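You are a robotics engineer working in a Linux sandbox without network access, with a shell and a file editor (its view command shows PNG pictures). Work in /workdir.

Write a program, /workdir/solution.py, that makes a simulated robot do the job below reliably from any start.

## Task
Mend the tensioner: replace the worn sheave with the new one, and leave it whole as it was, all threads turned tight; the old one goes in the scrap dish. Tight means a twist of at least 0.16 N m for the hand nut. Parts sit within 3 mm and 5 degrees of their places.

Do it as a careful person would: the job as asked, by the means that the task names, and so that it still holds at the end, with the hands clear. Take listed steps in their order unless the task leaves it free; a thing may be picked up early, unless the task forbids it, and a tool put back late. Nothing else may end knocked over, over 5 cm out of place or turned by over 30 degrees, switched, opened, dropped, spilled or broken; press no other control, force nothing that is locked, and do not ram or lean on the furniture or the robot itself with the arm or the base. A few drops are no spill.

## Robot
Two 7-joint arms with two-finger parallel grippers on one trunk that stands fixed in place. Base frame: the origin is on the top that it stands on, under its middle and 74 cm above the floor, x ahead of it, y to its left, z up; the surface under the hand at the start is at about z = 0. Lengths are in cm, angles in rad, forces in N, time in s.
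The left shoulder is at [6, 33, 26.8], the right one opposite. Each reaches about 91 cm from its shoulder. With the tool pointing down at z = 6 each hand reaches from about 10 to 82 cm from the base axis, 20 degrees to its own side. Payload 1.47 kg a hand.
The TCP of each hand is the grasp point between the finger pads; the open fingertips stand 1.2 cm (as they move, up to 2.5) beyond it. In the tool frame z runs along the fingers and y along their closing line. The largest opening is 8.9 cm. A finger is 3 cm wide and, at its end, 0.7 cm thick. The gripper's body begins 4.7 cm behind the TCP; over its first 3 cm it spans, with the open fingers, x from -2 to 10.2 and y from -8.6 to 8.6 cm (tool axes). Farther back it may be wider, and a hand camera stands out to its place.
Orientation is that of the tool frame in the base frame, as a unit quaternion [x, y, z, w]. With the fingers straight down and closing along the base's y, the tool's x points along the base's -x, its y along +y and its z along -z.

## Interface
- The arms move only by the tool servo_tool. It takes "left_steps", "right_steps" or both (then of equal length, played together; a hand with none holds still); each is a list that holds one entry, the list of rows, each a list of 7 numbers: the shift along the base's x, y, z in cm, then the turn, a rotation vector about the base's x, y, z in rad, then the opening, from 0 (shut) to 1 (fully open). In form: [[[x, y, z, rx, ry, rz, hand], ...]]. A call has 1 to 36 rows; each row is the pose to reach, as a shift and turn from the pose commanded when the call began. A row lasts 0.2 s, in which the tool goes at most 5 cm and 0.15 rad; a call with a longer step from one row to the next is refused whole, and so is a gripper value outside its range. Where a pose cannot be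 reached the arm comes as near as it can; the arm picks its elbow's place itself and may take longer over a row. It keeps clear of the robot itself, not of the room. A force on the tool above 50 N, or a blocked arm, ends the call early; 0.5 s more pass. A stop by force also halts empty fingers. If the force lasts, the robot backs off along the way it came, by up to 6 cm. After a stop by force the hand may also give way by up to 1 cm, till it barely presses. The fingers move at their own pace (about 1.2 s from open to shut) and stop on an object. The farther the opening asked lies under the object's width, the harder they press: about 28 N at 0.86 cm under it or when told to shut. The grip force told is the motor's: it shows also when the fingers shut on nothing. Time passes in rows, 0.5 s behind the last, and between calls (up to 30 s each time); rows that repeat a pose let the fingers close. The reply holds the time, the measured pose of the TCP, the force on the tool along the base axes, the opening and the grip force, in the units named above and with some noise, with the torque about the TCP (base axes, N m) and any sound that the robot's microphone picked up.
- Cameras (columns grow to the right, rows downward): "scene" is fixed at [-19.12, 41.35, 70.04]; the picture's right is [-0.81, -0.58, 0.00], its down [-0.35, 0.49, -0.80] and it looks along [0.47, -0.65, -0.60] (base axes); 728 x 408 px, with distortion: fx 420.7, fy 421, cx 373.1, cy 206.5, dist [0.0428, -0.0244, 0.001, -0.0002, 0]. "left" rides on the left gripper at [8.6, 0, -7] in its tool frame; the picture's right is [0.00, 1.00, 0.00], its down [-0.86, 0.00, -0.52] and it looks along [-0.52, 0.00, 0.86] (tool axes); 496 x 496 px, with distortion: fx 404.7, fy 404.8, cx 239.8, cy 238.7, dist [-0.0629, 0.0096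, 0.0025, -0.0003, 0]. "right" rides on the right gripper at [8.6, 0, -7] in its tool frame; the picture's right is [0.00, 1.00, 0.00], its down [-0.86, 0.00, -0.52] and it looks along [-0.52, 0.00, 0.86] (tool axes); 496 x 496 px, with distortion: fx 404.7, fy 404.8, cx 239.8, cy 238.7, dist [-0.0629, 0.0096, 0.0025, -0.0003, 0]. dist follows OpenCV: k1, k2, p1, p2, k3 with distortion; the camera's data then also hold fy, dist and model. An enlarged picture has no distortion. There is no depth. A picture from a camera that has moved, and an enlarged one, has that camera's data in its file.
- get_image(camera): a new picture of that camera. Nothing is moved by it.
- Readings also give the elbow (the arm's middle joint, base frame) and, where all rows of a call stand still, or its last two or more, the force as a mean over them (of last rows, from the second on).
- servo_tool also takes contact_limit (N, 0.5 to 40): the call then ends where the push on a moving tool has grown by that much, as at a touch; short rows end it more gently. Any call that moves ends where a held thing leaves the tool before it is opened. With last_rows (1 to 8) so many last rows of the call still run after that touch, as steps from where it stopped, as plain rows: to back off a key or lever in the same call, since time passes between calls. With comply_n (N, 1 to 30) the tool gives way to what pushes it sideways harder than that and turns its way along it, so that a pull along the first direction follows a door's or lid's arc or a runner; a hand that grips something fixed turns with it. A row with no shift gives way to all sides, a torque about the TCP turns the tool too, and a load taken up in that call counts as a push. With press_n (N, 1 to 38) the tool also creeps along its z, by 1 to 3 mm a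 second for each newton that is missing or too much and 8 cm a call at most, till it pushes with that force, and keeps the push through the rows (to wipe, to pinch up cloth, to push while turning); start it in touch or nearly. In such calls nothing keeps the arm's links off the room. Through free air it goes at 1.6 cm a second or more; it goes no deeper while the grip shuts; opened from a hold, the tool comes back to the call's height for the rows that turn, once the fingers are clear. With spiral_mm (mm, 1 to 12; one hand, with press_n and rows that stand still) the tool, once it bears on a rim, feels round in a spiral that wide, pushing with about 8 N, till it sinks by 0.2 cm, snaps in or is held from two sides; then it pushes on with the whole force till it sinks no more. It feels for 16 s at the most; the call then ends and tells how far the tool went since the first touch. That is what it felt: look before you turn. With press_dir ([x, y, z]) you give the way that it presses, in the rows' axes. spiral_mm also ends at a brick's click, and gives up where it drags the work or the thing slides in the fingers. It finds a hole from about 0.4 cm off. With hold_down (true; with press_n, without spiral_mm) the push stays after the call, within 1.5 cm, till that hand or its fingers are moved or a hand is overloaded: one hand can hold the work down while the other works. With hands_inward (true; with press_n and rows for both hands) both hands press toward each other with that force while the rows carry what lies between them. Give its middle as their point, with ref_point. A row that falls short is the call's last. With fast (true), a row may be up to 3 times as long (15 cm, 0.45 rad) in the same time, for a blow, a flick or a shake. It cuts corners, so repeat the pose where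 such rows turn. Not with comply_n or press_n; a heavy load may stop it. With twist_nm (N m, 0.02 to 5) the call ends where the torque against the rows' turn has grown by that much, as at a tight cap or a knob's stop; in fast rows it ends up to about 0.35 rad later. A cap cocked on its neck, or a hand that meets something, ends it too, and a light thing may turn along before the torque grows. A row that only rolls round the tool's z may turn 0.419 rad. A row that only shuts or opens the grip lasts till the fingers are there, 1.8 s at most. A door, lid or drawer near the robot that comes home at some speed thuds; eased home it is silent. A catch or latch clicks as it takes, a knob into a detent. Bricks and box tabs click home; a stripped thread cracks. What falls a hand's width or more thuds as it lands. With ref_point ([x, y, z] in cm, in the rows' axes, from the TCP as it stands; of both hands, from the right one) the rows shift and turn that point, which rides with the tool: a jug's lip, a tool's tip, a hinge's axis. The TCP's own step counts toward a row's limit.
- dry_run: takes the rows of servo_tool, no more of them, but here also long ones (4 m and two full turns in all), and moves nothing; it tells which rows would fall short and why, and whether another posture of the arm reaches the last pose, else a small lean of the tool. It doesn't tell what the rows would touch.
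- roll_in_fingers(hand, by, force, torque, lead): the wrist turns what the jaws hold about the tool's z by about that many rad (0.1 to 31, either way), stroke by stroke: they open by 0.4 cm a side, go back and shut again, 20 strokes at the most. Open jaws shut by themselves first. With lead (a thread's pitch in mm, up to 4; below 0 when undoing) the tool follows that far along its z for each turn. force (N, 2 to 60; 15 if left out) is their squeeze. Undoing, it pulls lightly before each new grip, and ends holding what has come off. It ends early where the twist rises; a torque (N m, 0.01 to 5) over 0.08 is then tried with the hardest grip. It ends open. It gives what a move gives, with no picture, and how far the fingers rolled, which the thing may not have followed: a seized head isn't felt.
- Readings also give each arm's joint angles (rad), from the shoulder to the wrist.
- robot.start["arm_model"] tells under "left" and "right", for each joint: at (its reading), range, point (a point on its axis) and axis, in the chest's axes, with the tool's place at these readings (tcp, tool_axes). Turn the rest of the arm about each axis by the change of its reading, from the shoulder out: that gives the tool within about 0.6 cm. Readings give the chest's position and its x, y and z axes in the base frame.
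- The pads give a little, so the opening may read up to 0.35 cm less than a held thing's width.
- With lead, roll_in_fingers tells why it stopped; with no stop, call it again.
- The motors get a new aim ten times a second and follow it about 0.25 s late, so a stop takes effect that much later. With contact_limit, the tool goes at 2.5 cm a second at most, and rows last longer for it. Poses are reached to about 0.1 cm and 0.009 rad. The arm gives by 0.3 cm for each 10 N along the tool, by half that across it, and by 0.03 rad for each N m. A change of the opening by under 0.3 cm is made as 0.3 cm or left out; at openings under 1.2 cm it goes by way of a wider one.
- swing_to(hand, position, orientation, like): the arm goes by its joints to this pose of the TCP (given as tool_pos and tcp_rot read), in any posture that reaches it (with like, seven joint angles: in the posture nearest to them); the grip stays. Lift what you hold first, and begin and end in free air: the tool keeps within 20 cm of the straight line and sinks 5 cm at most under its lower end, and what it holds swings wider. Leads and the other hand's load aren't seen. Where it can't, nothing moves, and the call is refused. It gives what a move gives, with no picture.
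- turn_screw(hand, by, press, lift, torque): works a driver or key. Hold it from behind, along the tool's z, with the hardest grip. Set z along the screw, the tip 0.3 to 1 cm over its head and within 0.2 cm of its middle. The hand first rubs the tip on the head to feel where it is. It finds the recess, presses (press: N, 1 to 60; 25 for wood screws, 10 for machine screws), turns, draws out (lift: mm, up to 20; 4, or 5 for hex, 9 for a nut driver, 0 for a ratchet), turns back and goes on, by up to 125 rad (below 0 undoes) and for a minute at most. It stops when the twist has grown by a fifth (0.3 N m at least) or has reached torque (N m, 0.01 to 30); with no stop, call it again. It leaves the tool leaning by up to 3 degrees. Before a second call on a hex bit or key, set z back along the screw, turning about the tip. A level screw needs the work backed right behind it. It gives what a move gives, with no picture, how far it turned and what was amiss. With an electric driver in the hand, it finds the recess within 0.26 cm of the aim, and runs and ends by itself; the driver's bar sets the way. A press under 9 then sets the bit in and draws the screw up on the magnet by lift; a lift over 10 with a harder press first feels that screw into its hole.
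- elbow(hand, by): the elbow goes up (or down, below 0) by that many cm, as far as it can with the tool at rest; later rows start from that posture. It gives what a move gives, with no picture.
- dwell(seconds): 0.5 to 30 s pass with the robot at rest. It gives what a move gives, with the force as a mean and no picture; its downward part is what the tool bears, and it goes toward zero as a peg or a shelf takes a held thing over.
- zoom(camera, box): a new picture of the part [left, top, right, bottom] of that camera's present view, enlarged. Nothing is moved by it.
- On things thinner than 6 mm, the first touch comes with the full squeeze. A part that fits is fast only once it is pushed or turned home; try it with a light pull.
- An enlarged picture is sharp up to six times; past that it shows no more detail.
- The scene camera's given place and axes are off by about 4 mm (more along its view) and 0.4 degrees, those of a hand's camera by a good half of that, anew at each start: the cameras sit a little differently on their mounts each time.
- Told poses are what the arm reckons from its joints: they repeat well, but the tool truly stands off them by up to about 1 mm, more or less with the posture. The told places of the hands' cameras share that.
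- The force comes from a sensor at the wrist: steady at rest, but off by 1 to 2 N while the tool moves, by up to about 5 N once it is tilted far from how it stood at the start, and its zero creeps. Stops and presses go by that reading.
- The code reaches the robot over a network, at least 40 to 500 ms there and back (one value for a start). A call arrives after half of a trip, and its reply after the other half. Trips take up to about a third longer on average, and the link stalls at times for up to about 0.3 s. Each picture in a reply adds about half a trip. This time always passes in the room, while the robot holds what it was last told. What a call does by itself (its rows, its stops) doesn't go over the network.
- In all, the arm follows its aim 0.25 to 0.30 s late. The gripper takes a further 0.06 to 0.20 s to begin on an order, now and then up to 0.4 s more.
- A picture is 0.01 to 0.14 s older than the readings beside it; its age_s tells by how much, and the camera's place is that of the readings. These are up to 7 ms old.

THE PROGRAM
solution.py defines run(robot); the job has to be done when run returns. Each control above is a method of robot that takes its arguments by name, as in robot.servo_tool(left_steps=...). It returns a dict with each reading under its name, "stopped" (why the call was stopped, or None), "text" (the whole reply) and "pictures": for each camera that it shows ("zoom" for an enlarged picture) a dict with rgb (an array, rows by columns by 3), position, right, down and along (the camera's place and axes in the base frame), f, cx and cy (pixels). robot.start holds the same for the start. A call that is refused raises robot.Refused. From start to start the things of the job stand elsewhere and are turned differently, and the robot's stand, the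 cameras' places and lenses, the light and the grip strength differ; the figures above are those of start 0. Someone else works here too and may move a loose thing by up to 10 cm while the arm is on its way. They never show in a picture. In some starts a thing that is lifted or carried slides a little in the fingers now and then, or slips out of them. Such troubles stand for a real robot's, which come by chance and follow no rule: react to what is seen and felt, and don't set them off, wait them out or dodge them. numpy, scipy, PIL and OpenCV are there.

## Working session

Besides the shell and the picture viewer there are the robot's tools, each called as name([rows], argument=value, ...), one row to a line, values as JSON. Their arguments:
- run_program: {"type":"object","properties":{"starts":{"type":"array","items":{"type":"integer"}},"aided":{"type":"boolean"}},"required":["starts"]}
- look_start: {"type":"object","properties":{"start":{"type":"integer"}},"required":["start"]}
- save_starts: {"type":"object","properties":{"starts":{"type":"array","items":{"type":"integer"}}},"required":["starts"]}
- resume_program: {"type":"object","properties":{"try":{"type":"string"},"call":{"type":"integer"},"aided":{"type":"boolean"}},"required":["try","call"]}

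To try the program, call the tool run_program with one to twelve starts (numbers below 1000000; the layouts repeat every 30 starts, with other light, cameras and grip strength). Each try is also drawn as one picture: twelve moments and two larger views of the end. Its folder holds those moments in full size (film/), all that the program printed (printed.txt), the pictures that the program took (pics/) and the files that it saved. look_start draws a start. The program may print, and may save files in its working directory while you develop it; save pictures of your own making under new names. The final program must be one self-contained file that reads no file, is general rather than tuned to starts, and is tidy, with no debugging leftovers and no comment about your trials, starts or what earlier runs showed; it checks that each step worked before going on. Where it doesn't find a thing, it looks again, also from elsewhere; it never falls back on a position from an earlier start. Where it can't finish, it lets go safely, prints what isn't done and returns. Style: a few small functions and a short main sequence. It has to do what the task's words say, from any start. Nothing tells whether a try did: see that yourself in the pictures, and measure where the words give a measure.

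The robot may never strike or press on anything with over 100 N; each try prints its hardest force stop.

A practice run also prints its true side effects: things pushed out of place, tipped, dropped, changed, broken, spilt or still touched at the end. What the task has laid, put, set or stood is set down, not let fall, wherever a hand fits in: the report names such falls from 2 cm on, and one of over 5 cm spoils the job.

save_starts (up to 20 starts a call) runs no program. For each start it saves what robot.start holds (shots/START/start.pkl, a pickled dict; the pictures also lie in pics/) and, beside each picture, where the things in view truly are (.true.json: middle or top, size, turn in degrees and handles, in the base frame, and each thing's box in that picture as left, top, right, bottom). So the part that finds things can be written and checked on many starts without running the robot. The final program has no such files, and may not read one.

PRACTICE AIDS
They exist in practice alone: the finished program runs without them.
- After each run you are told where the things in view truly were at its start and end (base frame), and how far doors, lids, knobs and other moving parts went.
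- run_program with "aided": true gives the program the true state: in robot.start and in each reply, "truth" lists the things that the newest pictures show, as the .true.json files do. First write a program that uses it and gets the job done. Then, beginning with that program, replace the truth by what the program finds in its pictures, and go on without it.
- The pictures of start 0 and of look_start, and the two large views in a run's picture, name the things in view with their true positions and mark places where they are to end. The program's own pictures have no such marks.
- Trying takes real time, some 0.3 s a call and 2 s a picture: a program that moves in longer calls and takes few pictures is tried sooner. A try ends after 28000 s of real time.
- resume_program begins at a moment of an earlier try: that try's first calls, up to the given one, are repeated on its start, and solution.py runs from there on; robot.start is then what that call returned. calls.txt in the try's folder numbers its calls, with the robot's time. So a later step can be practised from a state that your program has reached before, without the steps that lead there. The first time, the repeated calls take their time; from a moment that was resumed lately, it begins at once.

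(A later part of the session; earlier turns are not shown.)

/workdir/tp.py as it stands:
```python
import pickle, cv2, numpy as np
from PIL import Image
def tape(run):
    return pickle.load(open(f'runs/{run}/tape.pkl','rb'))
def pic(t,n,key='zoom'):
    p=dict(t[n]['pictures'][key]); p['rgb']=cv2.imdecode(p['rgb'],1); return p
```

```bash
cd /workdir && python3 - <<'EOF'
from tp import tape
import numpy as np
from scipy.spatial.transform import Rotation as R
np.set_printoptions(precision=2,suppress=True,linewidth=200)
t=tape('040_start2')
for n in range(len(t)-50,len(t)):
    r=t[n]
    if 'right_tool_pos' not in r: 
        tr=r.get('truth'); tr=tr['things'] if isinstance(tr,dict) else tr
        print(n,r['_name'],[x for x in tr or [] if 'nut' in x['name']]); continue
    s='right'
    a=np.arctan2(*R.from_quat(r[s+'_tcp_rot']).apply([0,1,0])[1::-1])
    args={k:v for k,v in r['_args'].items() if 'steps' not in k}
    print(n,r['_name'],args,np.array(r[s+'_tool_pos']),round(a,3),np.array(r[s+'_contact_force']),np.array(r[s+'_wrist_torque']),r[s+'_gripper_width'],r[s+'_grip_force'])
    if r['_name']=='roll_in_fingers': print('\n'.join(l for l in r['text'].split('\n') if not l.startswith(('left_','right_','chest'))))
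EOF
```

```text
207 servo_tool {'twist_nm': 0.12} [ 28.   -24.99  16.4 ] 2.759 [-0.7 -0.2 -0.2] [-0.01 -0.06  0.01] 3.39 22.6
208 servo_tool {} [ 28.   -24.99  16.4 ] 2.762 [-0.5  0.  -0.6] [ 0.   -0.08 -0.01] 4.17 0.0
209 servo_tool {} [ 28.   -24.97  16.42] 1.08 [ 0.   0.4 -0.2] [-0.05 -0.03 -0.01] 4.17 0.0
210 servo_tool {} [ 28.01 -25.01  16.36] 1.078 [-0.3  0.2  0.1] [-0.04 -0.06  0.01] 3.36 27.7
211 servo_tool {'twist_nm': 0.12} [ 28.02 -24.98  16.31] 2.762 [ 0.3 -0.5 -0.8] [ 0.01 -0.02  0.02] 3.36 27.7
212 servo_tool {} [ 28.02 -24.98  16.31] 2.762 [-0.1 -0.1 -0.7] [ 0.01 -0.02  0.  ] 4.23 0.0
213 servo_tool {} [ 28.02 -25.    16.29] 1.08 [-0.4  0.1 -0.5] [-0.01 -0.07 -0.02] 4.23 0.0
214 servo_tool {} [ 28.03 -24.99  16.3 ] 1.078 [-0.3  0.1 -0.2] [ 0.01 -0.06 -0.01] 3.36 27.3
215 servo_tool {'twist_nm': 0.12} [ 28.02 -25.    16.2 ] 2.759 [ 0.2 -0.2 -0.6] [-0.04 -0.04 -0.01] 3.36 27.8
216 servo_tool {} [ 28.02 -25.    16.19] 2.762 [ 0.   0.  -0.6] [ 0.   -0.01 -0.01] 4.17 0.0
217 servo_tool {} [ 27.99 -25.01  16.17] 1.082 [-0.1  0.2 -1. ] [-0.02 -0.01  0.  ] 4.17 0.0
218 servo_tool {} [ 28.06 -25.02  16.23] 1.078 [ 0.2  0.5 -0.5] [ 0.   -0.01  0.01] 3.39 23.0
219 servo_tool {'twist_nm': 0.12} [ 28.02 -24.98  16.13] 2.757 [ 0.  -0.9 -0.2] [ 0.01 -0.04 -0.02] 3.39 23.0
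220 servo_tool {} [ 28.02 -24.98  16.13] 2.757 [-0.1 -0.2 -0.6] [ 0.03 -0.03 -0.01] 4.2 0.0
221 servo_tool {} [ 27.99 -25.    16.16] 1.082 [-0.2  0.1 -0.9] [-0.01 -0.05 -0.01] 4.2 0.0
222 servo_tool {} [ 27.99 -24.99  16.17] 1.08 [-0.1 -0.1 -0.5] [ 0.03 -0.04 -0.01] 3.36 26.9
223 servo_tool {'twist_nm': 0.12} [ 27.99 -25.03  16.08] 2.759 [-0.6 -0.7 -0.6] [-0.02 -0.08 -0.01] 3.36 27.2
224 servo_tool {} [ 27.99 -25.03  16.08] 2.762 [-0.3 -0.1 -0.8] [ 0.02 -0.07 -0.01] 4.17 0.1
225 servo_tool {} [ 28.06 -25.04  16.04] 1.08 [-0.3  0.1 -0.5] [-0.01 -0.05 -0.02] 4.17 0.1
226 servo_tool {} [ 28.05 -25.03  16.04] 1.076 [-0.1  0.  -0.2] [ 0.01 -0.05 -0.03] 3.33 27.6
227 servo_tool {'twist_nm': 0.12} [ 28.03 -24.95  15.95] 2.933 [-1.2  0.4 -0.2] [ 0.06 -0.18 -0.01] 3.33 27.3
228 servo_tool {} [ 28.03 -24.95  15.95] 2.936 [-0.3  0.  -0.7] [ 0.01 -0.06 -0.01] 4.23 0.1
229 servo_tool {} [ 28.02 -24.96  15.92] -2.861 [-0.2  0.2 -0.7] [-0.01 -0.04 -0.02] 4.23 0.1
230 servo_tool {} [ 28.02 -24.94  16.12] -2.865 [-0.4  0.1 -0.7] [-0.01 -0.08 -0.02] 4.23 0.1
231 roll_in_fingers {'hand': 'right', 'by': 12.566370614359172, 'force': 30, 'lead': 1.25, 'torque': 0.24} [ 28.04 -24.99  15.97] -2.087 [-0.3 -0.1 -0.7] [ 0.01 -0.06 -0.01] 5.04 0.1
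clock: 440.8
fingers rolled: 6.109
strokes: 5
stopped: the twist at the wrist rose to the torque asked for
232 servo_tool {} [ 28.04 -24.99  15.96] -2.087 [-0.2  0.  -0.6] [ 0.   -0.06 -0.01] 4.56 0.2
233 servo_tool {} [ 28.02 -25.02  18.97] -2.087 [-0.4  0.3 -0.6] [-0.05 -0.07 -0.01] 4.56 0.0
234 zoom [{'name': 'hand nut', 'centre': [28.0, -25.0, 13.7], 'size': [3.4, 3.4, 1.4], 'yaw': 50.0, 'tilt': 0, 'foot_top_z': [13.0, 14.4]}]
235 servo_tool {} [ 28.04 -25.01  21.06] -2.422 [-0.4  0.4 -0.5] [-0.05 -0.08 -0.02] 4.56 0.1
236 servo_tool {} [ 27.99 -24.97  20.99] -2.871 [ 0.   0.1 -0.6] [-0.02 -0.02 -0.01] 4.56 0.0
237 servo_tool {} [ 27.96 -24.9   18.3 ] -2.871 [-0.3  0.1 -0.6] [-0.01 -0.06  0.  ] 4.56 0.0
238 servo_tool {'contact_limit': 4} [ 28.05 -24.95  15.82] -2.871 [-0.2  0.5 -0.3] [-0.07 -0.06 -0.01] 4.56 0.1
239 servo_tool {} [ 28.   -24.96  15.81] -2.871 [-2.3 -0.2  0.1] [-0.03  0.01 -0.01] 3.33 28.1
240 dwell {'seconds': 1} [ 28.   -24.96  15.81] -2.871 [-2.6 -0.4  0. ] [-0.03  0.01 -0.01] 3.33 27.6
241 servo_tool {} [ 28.   -24.96  15.81] -2.855 [-4.7 -0.3  0.7] [-0.05 -0.01 -0.04] 3.33 27.6
242 servo_tool {} [ 28.01 -24.96  15.8 ] -2.838 [-6.5 -2.1  2.1] [ 0.08 -0.23 -0.02] 3.33 28.2
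243 servo_tool {} [ 28.   -24.96  15.8 ] -2.823 [-3.5 -0.6  0.4] [-0.04  0.25 -0.05] 3.33 28.0
244 servo_tool {} [ 28.01 -24.96  15.8 ] -2.813 [-4.2  0.4 -0.1] [-0.13  0.06  0.03] 3.33 27.9
245 servo_tool {} [ 28.01 -24.95  15.8 ] -2.793 [-6.3 -2.5  2.2] [ 0.04 -0.23 -0.04] 3.33 27.7
246 servo_tool {} [ 28.   -24.95  15.8 ] -2.781 [-3.3 -0.8  0.7] [-0.12  0.28 -0.03] 3.33 27.7
247 servo_tool {} [ 28.01 -24.95  15.8 ] -2.762 [-3.9 -0.2 -0.8] [-0.11  0.11  0.01] 3.33 28.2
248 servo_tool {} [ 28.   -24.95  15.8 ] -2.746 [-3.   0.2 -0.1] [-0.13  0.29  0.02] 3.33 28.2
249 servo_tool {} [ 28.   -24.95  15.8 ] -2.737 [-3.5  0.  -0.5] [-0.07  0.28  0.03] 3.33 27.6
250 servo_tool {} [ 28.   -24.95  15.8 ] -2.714 [-6.3 -1.3  0.9] [ 0.01 -0.07 -0.01] 3.33 28.1
251 servo_tool {} [ 28.   -24.95  15.8 ] -2.627 [-5.9 -1.4  0.5] [ 0.   -0.12 -0.2 ] 3.33 27.6
252 servo_tool {} [ 27.98 -24.95  15.81] -2.522 [-6.  -0.7  1.1] [-0.01 -0.17 -0.04] 3.33 28.4
253 servo_tool {} [ 27.97 -24.95  15.81] -2.42 [-3.3 -0.1 -0.1] [-0.17  0.25 -0.03] 3.33 28.3
254 servo_tool {} [ 27.98 -24.95  15.81] -2.323 [-5.8 -1.9  0.6] [ 0.12 -0.09 -0.04] 3.33 28.1
255 servo_tool {} [ 27.97 -24.95  15.81] -2.323 [ 0.1 -0.1 -0.5] [ 0.03 -0.01  0.  ] 4.56 0.1
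256 servo_tool {} [ 28.06 -24.96  18.82] -2.323 [-0.1  0.3 -0.4] [-0.03 -0.04 -0.01] 4.56 0.1
```

```bash
cd /workdir && for f in runs/030*/log.txt runs/037*/log.txt runs/040*/log.txt; do echo "$f $(grep -h 'fingers rolled' $f | sed -e 's/.*fingers rolled: //' -e 's/strokes: //' -e 's/stopped: //' -e 's/the twist at the wrist rose to the torque asked for/TQ/' -e 's/it has come off its thread and is still held/OFF/' | tr '\n' ';' | cut -c1-200)"; done; python3 - <<'EOF'
from tp import tape
import numpy as np
from scipy.spatial.transform import Rotation as R
for s in (2,5,9,22):
    t=tape(f'040_start{s}'); out=[]
    for n,r in enumerate(t):
        tr=r.get('truth'); tr=tr['things'] if isinstance(tr,dict) else tr
        for x in tr or []:
            if x['name']=='hand nut' and (not out or out[-1][1:]!=(x['centre'],x['yaw'])): out.append((n,x['centre'],x['yaw']))
    print(s,out)
EOF
```

```text
runs/030_start102/log.txt -5.411 | 2 | OFF;5.829 | 4 | TQ;
runs/030_start104/log.txt -5.411 | 2 | OFF;6.196 | 4 | TQ;
runs/030_start108/log.txt -5.411 | 2 | OFF;5.655 | 5 | TQ;
runs/030_start110/log.txt -5.411 | 2 | OFF;6.161 | 4 | TQ;
runs/030_start90/log.txt -2.094 | 2 | OFF;5.952 | 4 | TQ;
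runs/030_start99/log.txt -3.491 | 2 | OFF;6.458 | 5 | TQ;
runs/037_start121/log.txt -2.094 | 2 | OFF;6.056 | 4 | TQ;
runs/037_start123/log.txt -4.712 | 3 | OFF;6.301 | 4 | TQ;
runs/037_start124/log.txt -5.411 | 2 | OFF;6.178 | 5 | TQ;
runs/037_start125/log.txt -3.84 | 2 | OFF;5.882 | 5 | TQ;
runs/037_start127/log.txt -5.411 | 2 | OFF;5.725 | 5 | TQ;
runs/037_start130/log.txt -5.411 | 2 | OFF;6.178 | 5 | TQ;
runs/037_start133/log.txt -2.094 | 2 | OFF;5.69 | 4 | TQ;
runs/037_start136/log.txt -2.094 | 2 | OFF;5.969 | 4 | TQ;
runs/037_start139/log.txt -3.316 | 2 | OFF;6.109 | 5 | TQ;
runs/037_start143/log.txt -5.411 | 2 | OFF;6.318 | 5 | TQ;
runs/037_start146/log.txt -2.094 | 2 | OFF;6.056 | 4 | TQ;
runs/037_start149/log.txt -5.411 | 2 | OFF;5.952 | 4 | TQ;
runs/040_start2/log.txt -5.411 | 2 | OFF;6.109 | 5 | TQ;
runs/040_start22/log.txt -3.491 | 2 | OFF;6.318 | 5 | TQ;
runs/040_start5/log.txt -3.84 | 2 | OFF;6.545 | 5 | TQ;
runs/040_start9/log.txt -3.316 | 2 | OFF;6.283 | 5 | TQ;
2 [(0, [28.0, -25.0, 13.7], -90.0), (113, [28.0, -25.0, 13.7], -89.0), (114, [28.0, -25.0, 13.7], -88.0), (115, [28.0, -25.0, 13.7], -87.0), (116, [28.0, -25.0, 13.7], -86.0), (118, [28.0, -25.0, 13.7], -85.0), (119, [28.0, -25.0, 13.7], -84.0), (120, [28.0, -25.0, 13.7], -83.0), (121, [28.0, -25.0, 13.7], -82.0), (122, [28.0, -25.0, 13.7], -76.0), (123, [28.0, -25.0, 13.7], -71.0), (124, [28.0, -25.0, 13.7], -65.0), (125, [28.0, -25.0, 13.7], -59.0), (134, [28.0, -25.0, 13.8], 168.0), (138, [28.0, -25.0, 13.9], 72.0), (142, [28.0, -25.0, 14.0], -24.0), (143, [28.0, -25.0, 14.0], -23.0), (146, [28.0, -25.0, 14.1], -119.0), (150, [28.0, -25.0, 14.2], 145.0), (154, [28.0, -25.0, 14.3], 49.0), (158, [28.0, -25.0, 14.3], -46.0), (162, [28.0, -25.0, 14.4], -141.0), (166, [28.0, -25.0, 14.5], 123.0), (170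, [28.0, -25.0, 15.1], 72.0), (171, [28.0, -25.0, 17.0], 72.0), (172, [29.1, -23.0, 17.6], 50.0), (173, [29.2, -23.1, 17.6], 50.0), (174, [29.1, -23.1, 17.5], 50.0), (175, [30.5, -20.2, 16.1], 22.0), (176, [31.5, -17.1, 14.6], -6.0), (177, [32.2, -13.8, 10.1], -35.0), (178, [32.4, -10.3, 5.6], -63.0), (179, [32.5, -6.7, 5.7], -91.0), (180, [32.2, -3.9, 4.1], -112.0), (181, [31.6, -1.1, 4.1], -134.0), (182, [30.9, 1.8, 4.1], -155.0), (183, [29.9, 4.6, 4.1], -177.0), (184, [28.5, 7.4, 4.1], 163.0), (185, [28.5, 7.4, 4.1], 162.0), (186, [28.6, 7.5, 0.7], 162.0), (193, [32.6, -10.4, 22.0], 140.0), (194, [28.1, -25.0, 17.5], 119.0), (195, [28.0, -25.0, 17.4], 118.0), (197, [28.0, -25.1, 16.4], 118.0), (198, [28.0, -25.0, 14.5], 118.0), (199, [28.0, -25.0, 14.4], 81.0), (203, [28.0, -25.0, 14.3], 178.0), (206, [28.0, -25.0, 14.3], 177.0), (207, [28.0, -25.0, 14.3], -86.0), (211, [28.0, -25.0, 14.2], 10.0), (215, [28.0, -25.0, 14.1], 106.0), (219, [28.0, -25.0, 14.0], -158.0), (223, [28.0, -25.0, 13.9], -61.0), (227, [28.0, -25.0, 13.8], 45.0), (228, [28.0, -25.0, 13.8], 46.0), (231, [28.0, -25.0, 13.7], 50.0), (241, [28.0, -25.0, 13.7], 51.0), (242, [28.0, -25.0, 13.7], 52.0), (243, [28.0, -25.0, 13.7], 53.0), (245, [28.0, -25.0, 13.7], 54.0), (246, [28.0, -25.0, 13.7], 55.0), (247, [28.0, -25.0, 13.7], 56.0), (248, [28.0, -25.0, 13.7], 57.0), (250, [28.0, -25.0, 13.7], 59.0), (251, [28.0, -25.0, 13.7], 64.0), (252, [28.0, -25.0, 13.7], 69.0), (253, [28.0, -25.0, 13.7], 75.0), (254, [28.0, -25.0, 13.7], 81.0)]
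5 [(0, [55.0, 2.0, 13.7], -180.0), (111, [55.0, 2.0, 13.7], -179.0), (112, [55.0, 2.0, 13.7], -178.0), (113, [55.0, 2.0, 13.7], -177.0), (114, [55.0, 2.0, 13.7], -176.0), (115, [55.0, 2.0, 13.7], -175.0), (116, [55.0, 2.0, 13.7], -174.0), (118, [55.0, 2.0, 13.7], -173.0), (119, [55.0, 2.0, 13.7], -172.0), (120, [55.0, 2.0, 13.7], -166.0), (121, [55.0, 2.0, 13.7], -160.0), (122, [55.0, 2.0, 13.7], -154.0), (123, [55.0, 2.0, 13.7], -149.0), (132, [55.0, 2.0, 13.8], 14.0), (136, [55.0, 2.0, 13.9], -82.0), (140, [55.0, 2.0, 14.0], -179.0), (144, [55.0, 2.0, 14.0], 85.0), (148, [55.0, 2.0, 14.1], -12.0), (152, [55.0, 2.0, 14.2], -108.0), (156, [55.0, 2.0, 14.3], 157.0), (160, [55.0, 2.0, 14.4], 60.0), (164, [55.0, 2.0, 14.5], -36.0), (168, [55.0, 2.0, 14.5], 32.0), (172, [55.0, 2.0, 14.9], -107.0), (173, [55.0, 2.0, 17.1], -107.0), (174, [54.8, 4.3, 17.7], -127.0), (175, [54.8, 4.3, 17.6], -127.0), (176, [54.4, 7.4, 16.2], -156.0), (177, [53.8, 10.3, 7.2], 177.0), (178, [53.1, 13.3, 5.6], 149.0), (179, [52.1, 16.0, 4.2], 121.0), (180, [51.1, 18.8, 4.2], 94.0), (181, [50.4, 20.6, 4.3], 73.0), (182, [49.3, 22.5, 4.2], 52.0), (183, [49.3, 22.6, 4.2], 52.0), (184, [49.3, 22.5, 0.7], 52.0), (190, [49.3, 22.6, 0.7], 52.0), (191, [55.1, 2.0, 17.4], 36.0), (192, [55.0, 2.1, 17.3], 36.0), (194, [55.0, 2.1, 16.4], 36.0), (195, [55.0, 2.0, 14.5], 36.0), (196, [55.0, 2.0, 14.4], -64.0), (200, [55.0, 2.0, 14.3], 33.0), (201, [55.0, 2.0, 14.3], 32.0), (204, [55.0, 2.0, 14.2], 128.0), (208, [55.0, 2.0, 14.1], -135.0), (212, [55.0, 2.0, 14.1], -39.0), (216, [55.0, 2.0, 14.0], 57.0), (220, [55.0, 2.0, 13.9], 153.0), (223, [55.0, 2.0, 13.9], 154.0), (224, [55.0, 2.0, 13.8], -36.0), (228, [55.0, 2.0, 13.7], -24.0), (236, [55.0, 2.0, 13.7], -23.0), (237, [55.0, 2.0, 13.7], -22.0), (239, [55.0, 2.0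, 13.7], -21.0), (240, [55.0, 2.0, 13.7], -20.0), (241, [55.0, 2.0, 13.7], -19.0), (242, [55.0, 2.0, 13.7], -18.0), (243, [55.0, 2.0, 13.7], -17.0), (244, [55.0, 2.0, 13.7], -16.0), (246, [55.0, 2.0, 13.7], -15.0), (247, [55.0, 2.0, 13.7], -9.0), (248, [55.0, 2.0, 13.7], -3.0), (250, [55.0, 2.0, 13.7], 3.0)]
9 [(0, [55.0, 2.0, 13.7], -180.0), (110, [55.0, 2.0, 13.7], -179.0), (112, [55.0, 2.0, 13.7], -178.0), (113, [55.0, 2.0, 13.7], -177.0), (114, [55.0, 2.0, 13.7], -176.0), (115, [55.0, 2.0, 13.7], -175.0), (116, [55.0, 2.0, 13.7], -174.0), (117, [55.0, 2.0, 13.7], -173.0), (119, [55.0, 2.0, 13.7], -172.0), (120, [55.0, 2.0, 13.7], -166.0), (121, [55.0, 2.0, 13.7], -161.0), (122, [55.0, 2.0, 13.7], -155.0), (123, [55.0, 2.0, 13.7], -149.0), (132, [55.0, 2.0, 13.8], 15.0), (136, [55.0, 2.0, 13.9], -81.0), (139, [55.0, 2.0, 13.9], -80.0), (140, [55.0, 2.0, 14.0], -177.0), (144, [55.0, 2.0, 14.0], 87.0), (147, [55.0, 2.0, 14.0], 88.0), (148, [55.0, 2.0, 14.1], -9.0), (149, [55.0, 2.0, 14.1], -8.0), (152, [55.0, 2.0, 14.2], -105.0), (153, [55.0, 2.0, 14.2], -104.0), (156, [55.0, 2.0, 14.3], 160.0), (160, [55.0, 2.0, 14.4], 64.0), (164, [55.0, 2.1, 14.5], -32.0), (165, [55.0, 2.0, 14.5], -36.0), (167, [55.0, 2.1, 14.5], -35.0), (168, [55.0, 2.0, 14.5], 32.0), (172, [55.0, 2.0, 14.9], -138.0), (173, [54.9, 2.0, 17.0], -138.0), (174, [55.7, 3.9, 17.6], -159.0), (175, [56.5, 6.5, 16.1], 173.0), (176, [57.2, 9.0, 16.0], 145.0), (177, [57.8, 11.6, 11.6], 117.0), (178, [58.2, 14.2, 7.1], 90.0), (179, [58.4, 15.9, 4.1], 68.0), (180, [58.6, 18.0, 4.0], 48.0), (181, [58.6, 18.0, 4.1], 48.0), (182, [58.6, 18.0, 0.7], 48.0), (188, [58.7, 18.0, 0.7], 48.0), (189, [55.1, 2.0, 17.6], 34.0), (190, [55.1, 2.0, 17.3], 34.0), (192, [55.0, 2.0, 16.3], 34.0), (193, [55.1, 2.0, 15.7], 35.0), (194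, [55.0, 2.0, 14.5], 35.0), (196, [55.0, 2.0, 14.4], -65.0), (200, [55.0, 2.0, 14.3], 31.0), (204, [55.0, 2.0, 14.2], 127.0), (208, [55.0, 2.0, 14.1], -137.0), (212, [55.0, 2.0, 14.1], -42.0), (216, [55.0, 2.0, 14.0], 54.0), (220, [55.0, 2.0, 13.9], 150.0), (224, [55.0, 2.0, 13.8], -41.0), (228, [55.0, 2.0, 13.7], -36.0), (238, [55.0, 2.0, 13.7], -35.0), (239, [55.0, 2.0, 13.7], -34.0), (240, [55.0, 2.0, 13.7], -33.0), (241, [55.0, 2.0, 13.7], -32.0), (242, [55.0, 2.0, 13.7], -31.0), (243, [55.0, 2.0, 13.7], -30.0), (245, [55.0, 2.0, 13.7], -29.0), (246, [55.0, 2.0, 13.7], -28.0), (247, [55.0, 2.0, 13.7], -27.0), (248, [55.0, 2.0, 13.7], -21.0), (249, [55.0, 2.0, 13.7], -15.0), (250, [55.0, 2.0, 13.7], -10.0), (251, [55.0, 2.0, 13.7], -4.0)]
22 [(0, [55.0, 2.0, 13.7], -180.0), (110, [55.0, 2.0, 13.7], -179.0), (111, [55.0, 2.0, 13.7], -178.0), (112, [55.0, 2.0, 13.7], -177.0), (113, [55.0, 2.0, 13.7], -176.0), (114, [55.0, 2.0, 13.7], -175.0), (116, [55.0, 2.0, 13.7], -174.0), (117, [55.0, 2.0, 13.7], -173.0), (118, [55.0, 2.0, 13.7], -172.0), (119, [55.0, 2.0, 13.7], -166.0), (120, [55.0, 2.0, 13.7], -160.0), (121, [55.0, 2.0, 13.7], -155.0), (122, [55.0, 2.0, 13.7], -149.0), (131, [55.0, 2.0, 13.8], 19.0), (135, [55.0, 2.0, 13.9], -77.0), (139, [55.0, 2.0, 14.0], -173.0), (143, [55.0, 2.0, 14.0], 90.0), (147, [55.0, 2.0, 14.1], -6.0), (151, [55.0, 2.0, 14.2], -102.0), (155, [55.0, 2.0, 14.3], 162.0), (159, [55.0, 2.0, 14.4], 66.0), (163, [55.0, 2.0, 14.5], -30.0), (164, [55.0, 2.0, 14.5], -37.0), (166, [55.0, 2.0, 14.5], -36.0), (167, [55.0, 2.0, 14.5], 27.0), (168, [55.0, 2.0, 14.5], 26.0), (171, [55.0, 2.0, 15.0], -134.0), (172, [55.0, 2.0, 17.1], -134.0), (173, [55.9, 4.5, 17.7], -156.0), (174, [56.8, 7.7, 16.2], 176.0), (175, [57.4, 10.3, 7.2], 154.0), (176, [57.9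, 12.7, 4.2], 133.0), (177, [58.2, 15.2, 4.2], 111.0), (178, [58.4, 17.6, 4.2], 90.0), (179, [58.6, 20.0, 4.3], 68.0), (180, [58.6, 22.5, 4.2], 47.0), (181, [58.5, 22.5, 4.1], 46.0), (182, [58.6, 22.5, 0.7], 46.0), (188, [58.6, 22.5, 0.7], 47.0), (189, [55.1, 2.1, 17.5], 25.0), (190, [55.0, 2.0, 17.2], 25.0), (191, [55.0, 2.0, 17.3], 24.0), (192, [55.0, 2.0, 16.4], 25.0), (193, [55.0, 2.0, 14.5], 25.0), (194, [55.0, 2.0, 14.4], -72.0), (198, [55.0, 2.0, 14.3], 24.0), (201, [55.0, 2.0, 14.3], 25.0), (202, [55.0, 2.0, 14.2], 120.0), (206, [55.0, 2.0, 14.1], -144.0), (210, [55.0, 2.0, 14.1], -48.0), (214, [55.0, 2.0, 14.0], 48.0), (218, [55.0, 2.0, 13.9], 144.0), (222, [55.0, 2.0, 13.8], -50.0), (223, [55.0, 2.0, 13.8], -51.0), (226, [55.0, 2.0, 13.7], -36.0), (237, [55.0, 2.0, 13.7], -35.0), (238, [55.0, 2.0, 13.7], -34.0), (240, [55.0, 2.0, 13.7], -33.0), (241, [55.0, 2.0, 13.7], -32.0), (242, [55.0, 2.0, 13.7], -31.0), (243, [55.0, 2.0, 13.7], -30.0), (244, [55.0, 2.0, 13.7], -29.0), (246, [55.0, 2.0, 13.7], -28.0), (247, [55.0, 2.0, 13.7], -22.0), (248, [55.0, 2.0, 13.7], -16.0), (249, [55.0, 2.0, 13.7], -11.0), (250, [55.0, 2.0, 13.7], -5.0)]
```

```bash
cd /workdir && python3 - <<'EOF'
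from tp import tape
import numpy as np
np.set_printoptions(precision=2,suppress=True,linewidth=200)
for s,side in ((2,'right'),(5,'left'),(9,'left'),(22,'left')):
    t=tape(f'040_start{s}')
    for n,r in enumerate(t):
        if r.get('_name')=='dwell':
            print(s,n,' '.join(str(np.r_[t[k][side+'_contact_force'],t[k][side+'_wrist_torque']]).replace('  ',' ') for k in range(n,n+15,2)))
r=tape('040_start2')[231]; print({k:v for k,v in r.items() if k not in('pictures','truth','text') and not k.startswith(('left','chest'))}); print(r['truth'])
EOF
```

```text
2 111 [-1.  -0.4 -0.1  0.  0.02 0.02] [-0.3 -0.1 -0.6  0.03 -0.03 -0.29] [-0.2  0.4 -0.4  0.  -0.01 -0.3 ] [ 0.2  0.1 -0.6  0.06 0.04 -0.3 ] [ 0.  0.2 -0.3 -0.01 0.01 -0.3 ] [-0.4  0.2 -0.4 -0.01 -0.03 -0.27] [-0.2 -0.2 -0.3  0.01 -0.05 -0.13] [-0.7  0.  0.2  0.  -0.05 -0.04]
2 240 [-2.6 -0.4  0.  -0.03 0.01 -0.01] [-6.5 -2.1  2.1  0.08 -0.23 -0.02] [-4.2  0.4 -0.1 -0.13 0.06 0.03] [-3.3 -0.8  0.7 -0.12 0.28 -0.03] [-3.  0.2 -0.1 -0.13 0.29 0.02] [-6.3 -1.3  0.9  0.01 -0.07 -0.01] [-6.  -0.7  1.1 -0.01 -0.17 -0.04] [-5.8 -1.9  0.6  0.12 -0.09 -0.04]
5 109 [-0.4  0.3  0.4 -0.07 0.01 0. ] [-0.2  0.7  0.2 -0.06 -0.01 -0.28] [ 0.3  0.4  0.2 -0.02 0.  -0.29] [ 0.2  0.5  0.3 -0.05 0.02 -0.29] [-0.2  0.6  0.4 -0.02 -0.03 -0.29] [ 0.  0.4  0.2 -0.03 -0.02 -0.27] [ 0.2  0.6  0.  -0.06 -0.04 -0.11] [ 0.3  0.3  0.1 -0.01 -0.01 -0.01]
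5 236 [-0.3  0.  0.3 -0.05 -0.02 -0.03] [ 0.  -0.2  0.  0.01 -0.02 -0.03] [ 0.  0.  0.1  0.02 -0.02 -0.03] [ 0.  0.  0.3  0.03 -0.03 -0.03] [ 0.1  0.1  0.3  0.01 -0.01 -0.01] [ 0.1  0.3  0.1  0.  -0.01 -0.03] [ 0.  0.2  0.  0.01 -0.05 -0.01] [ 0.2  0.2  0.  -0.04 -0.04 0.03]
9 109 [-0.4 -0.2  0.2  0.  0.05 0. ] [ 0.2  0.  0.  0.01 0.03 -0.3 ] [ 0.2 -0.1  0.2  0.01 0.05 -0.3 ] [ 0.3 -0.4  0.  0.04 0.03 -0.29] [ 0.4 -0.1  0.  0.  0.06 -0.28] [ 0.3 -0.1 -0.2  0.06 -0.03 -0.26] [ 0.1 -0.2  0.1  0.02 0.04 -0.11] [ 0.  -0.5  0.  0.03 0.04 -0.01]
9 237 [-1.1 -0.3  0.5 -0.02 0.05 0.02] [-4.3  1.  1.5  0.01 0.01 -0.03] [-4.4  0.9  1.6 -0.14 0.22 -0.02] [-4.3  0.6  1.7 -0.07 0.19 -0.17] [-2.2 -0.8  0.8 -0.14 0.22 -0.27] [-4.6  1.  1.7  0.02 0.03 -0.29] [-3.  -1.1  1.  -0.11 0.21 -0.02] [-3.1 -1.  0.9 -0.17 0.2 -0.03]
22 108 [-2.6 -0.5  0.4 -0.05 -0.04 -0.01] [-0.6  0.1 -0.3 -0.05 -0.06 -0.3 ] [-3.1  0.4  0.4 -0.01 -0.1 -0.3 ] [-3.5  0.5  0.2  0.02 -0.13 -0.3 ] [-3.3  0.2  0.4 -0.02 -0.12 -0.29] [-3.6 -0.3  0.2  0.  -0.1 -0.27] [-3.9 -0.3  0.  0.15 -0.25 -0.15] [-3.8 -0.3  0.  0.01 -0.11 -0.04]
22 236 [-2.  0.6 -0.1 -0.08 -0.02 0.01] [-0.6  0.7  0.  -0.11 -0.06 -0.03] [-0.4  0.8 -0.1 -0.11 -0.07 -0.03] [-0.5  0.9  0.1 -0.13 -0.09 -0.02] [-0.6  0.8  0.  -0.14 -0.1 -0.02] [-0.6  0.6  0.1 -0.12 -0.08 -0.02] [-0.8  0.4  0.2 -0.12 -0.08 -0.01] [-3.3  0.8  0.8 -0.12 -0.11 -0.03]
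{'stopped': 'the twist at the wrist rose to the torque asked for', 'clock': 440.8, 'right_tool_pos': [28.04, -24.99, 15.97], 'right_tcp_rot': [0.967, -0.255, 0.004, 0.005], 'right_contact_force': [-0.3, -0.1, -0.7], 'right_mean force': [-0.17, -0.12, -0.64], 'right_wrist_torque': [0.01, -0.06, -0.01], 'right_gripper_width': 5.04, 'right_grip_force': 0.1, 'right_joint angles': [0.213, -0.827, 0.15, 2.901, 0.112, 1.065, 0.775], 'right_elbow': [-11.8, -36.01, 50.5], 'fingers rolled': 6.109, 'strokes': 5, '_name': 'roll_in_fingers', '_args': {'hand': 'right', 'by': 12.566370614359172, 'force': 30, 'lead': 1.25, 'torque': 0.24}}
[{'name': 'line sheave', 'centre': [28.0, -25.0, 3.1], 'size': [9.0, 9.0, 1.8], 'yaw': -90.0, 'tilt': 0, 'foot_top_z': [2.2, 4.0]}, {'name': 'new sheave', 'centre': [19.0, -3.0, 0.9], 'size': [9.0, 9.0, 1.8], 'yaw': 35.0, 'tilt': 0, 'foot_top_z': [0.0, 1.8]}, {'name': 'line sheave', 'centre': [28.0, -25.0, 8.5], 'size': [9.0, 9.0, 1.8], 'yaw': -90.0, 'tilt': 0, 'foot_top_z': [7.6, 9.4]}, {'name': 'line sheave', 'centre': [28.0, -25.0, 11.2], 'size': [9.0, 9.0, 1.8], 'yaw': -90.0, 'tilt': 0, 'foot_top_z': [10.3, 12.1]}, {'name': 'guard link', 'centre': [30.8, -25.0, 12.4], 'size': [2.8, 8.8, 0.8], 'yaw': -89.0, 'tilt': 2, 'foot_top_z': [11.9, 13.0]}, {'name': 'hand nut', 'centre': [28.0, -25.0, 13.7], 'size': [3.4, 3.4, 1.4], 'yaw': 50.0, 'tilt': 0, 'foot_top_z': [13.0, 14.4]}, {'name': 'thread cap', 'centre': [46.5, -63.1, 0.8], 'size': [1.6, 1.6, 1.6], 'yaw': -146.0, 'tilt': 0, 'foot_top_z': [0.0, 1.6]}, {'name': 'worn sheave', 'centre': [28.0, -25.0, 5.8], 'size': [9.0, 9.0, 1.8], 'yaw': -90.0, 'tilt': 0, 'foot_top_z': [4.9, 6.7]}, {'name': 'scrap dish inside', 'top': [29.0, -60.0, 0.4], 'size': [13.4, 13.4], 'yaw': -90.0}, {'name': 'leaflet', 'centre':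 [52.7, -11.1, 13.3], 'size': [42.0, 19.3, 26.5], 'yaw': -105.0, 'tilt': 0, 'foot_top_z': [0.0, 26.5]}, {'name': 'scrap dish', 'centre': [29.0, -60.0, 1.5], 'size': [14.0, 14.0, 3.0], 'yaw': -90.0, 'tilt': 0, 'foot_top_z': [0.0, 3.0]}]
```

```bash
cd /workdir && ls && wc -l src/*.py && cat build.sh final.sh && cat x12.py
```

```text
__pycache__
build.sh
c1.py
dbg.py
e1.py
e2.py
e3.py
e4.py
e5.py
e6.py
e7.py
e8.py
e9.py
ed1.py
ed2.py
ed3.py
ed4.py
ed5.py
ed6.py
ed7.py
final.sh
ik.py
kin.py
lib0.py
mont.py
n1.py
n2.py
off.py
p1.py
p2.py
p3.py
pics
runs
s2.py
shots
sim.py
solution.py
src
src_v1
src_v2
src_v3a
src_v3c
src_v3d
src_v3e
src_v3f
src_v4
src_v4b
start0
sub.py
t1.py
t10.py
t11.py
t12.py
t13.py
t14.py
t2.py
t3.py
t4.py
t5.py
t6.py
t7.py
t8.py
t9.py
tmp
tp.py
u1.py
u2.py
u3.py
u4.py
u5.py
u6.py
u7.py
vis0.py
w1.py
w2.py
w3.py
w4.py
w5.py
w6.py
x1.py
x10.py
x11.py
x12.py
x2.py
x3.py
x4.py
x5.py
x6.py
x7.py
x8.py
x9.py
  122 src/a_head.py
   89 src/b_view.py
  165 src/c_map.py
  229 src/d_hand.py
  655 src/e_job.py
   56 src/z_dev.py
 1316 total
#!/bin/bash
# build.sh [try call]  -> development solution.py
cat src/a_head.py src/b_view.py src/c_map.py src/d_hand.py src/e_job.py src/z_dev.py > solution.py
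if [ -n "$1" ]; then echo "REPLAY = ('$1', $2)" >> solution.py; else echo "REPLAY = None" >> solution.py; fi
python3 -m py_compile solution.py
#!/bin/bash
cat src/a_head.py src/b_view.py src/c_map.py src/d_hand.py src/e_job.py | grep -v '^ *LOG(' > solution.py
python3 -m py_compile solution.py && ! grep -n "LOG" solution.py; wc solution.py

# ---- measures the nut's breakaway torque as found and after tightening; errands of the other hand
def breakaway(hand, bench, nut, tag):
    hand.opening = 4.6
    hand.travel(bench, nut.seat + 2.8 * UP, hand.usual_turn, 0.0)
    nut.place = nut.seat
    grasp(hand, nut)
    hand.reply = hand.robot.dwell(seconds=1)
    t0, a0, out = hand.reading("wrist_torque")[2], hand.azimuth, []
    for i in range(14):
        hand.roll(0.015 if i < 10 else 0.1)
        out.append((round(float(wrap(hand.azimuth - a0)), 3), round(float(hand.reading("wrist_torque")[2] - t0), 3)))
    print('BREAKAWAY', tag, out, file=_DEV['f'], flush=True)
    let_go(hand, nut)
def _run(robot):
    hands = [Hand(robot, "left"), Hand(robot, "right")]
    hands[0].other, hands[1].other = hands[::-1]
    bench = survey(hands)
    spare = Part(SHEAVE, bench.spare)
    bench.loose.add(spare)
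    for hand in hands:
        hand.home = choose_home(hand, bench)
        if hand.sign * np.sin(bench.post) > 0.9:
            hand.twist, hand.leeway = -0.3 * hand.sign, 0.25
    hand = choose_worker(hands, bench)
    retire(hand.other, bench)
    calibrate(hand, bench)
    parts = [Part(kind, at_height(bench.axle, z), at_height(bench.axle, z), mounted=True) for kind, z in STACK[:-3:-1]]
    cap, nut = parts
    carry(hand, bench, cap, put_aside)
    breakaway(hand, bench, nut, 'as found')
    carry(hand, bench, nut, put_aside)
    carry(hand, bench, nut, put_on)
    breakaway(hand, bench, nut, 'tightened')
    if hand.other.twist:
        for xy in ((35, -9), (30, -15), (38, -5)):
            carry(hand, bench, spare, lambda h, b, p: (lower(h, b, np.array([*xy, 0.]), h.best_turn(b, SHEAVE, np.array([*xy, 0.]))[0], LEAN), leave(h, b, p, 0.0)))
            carry(hand.other, bench, spare, hand_over)
            retire(hand.other, bench)
            LOG('ERRAND done')
```

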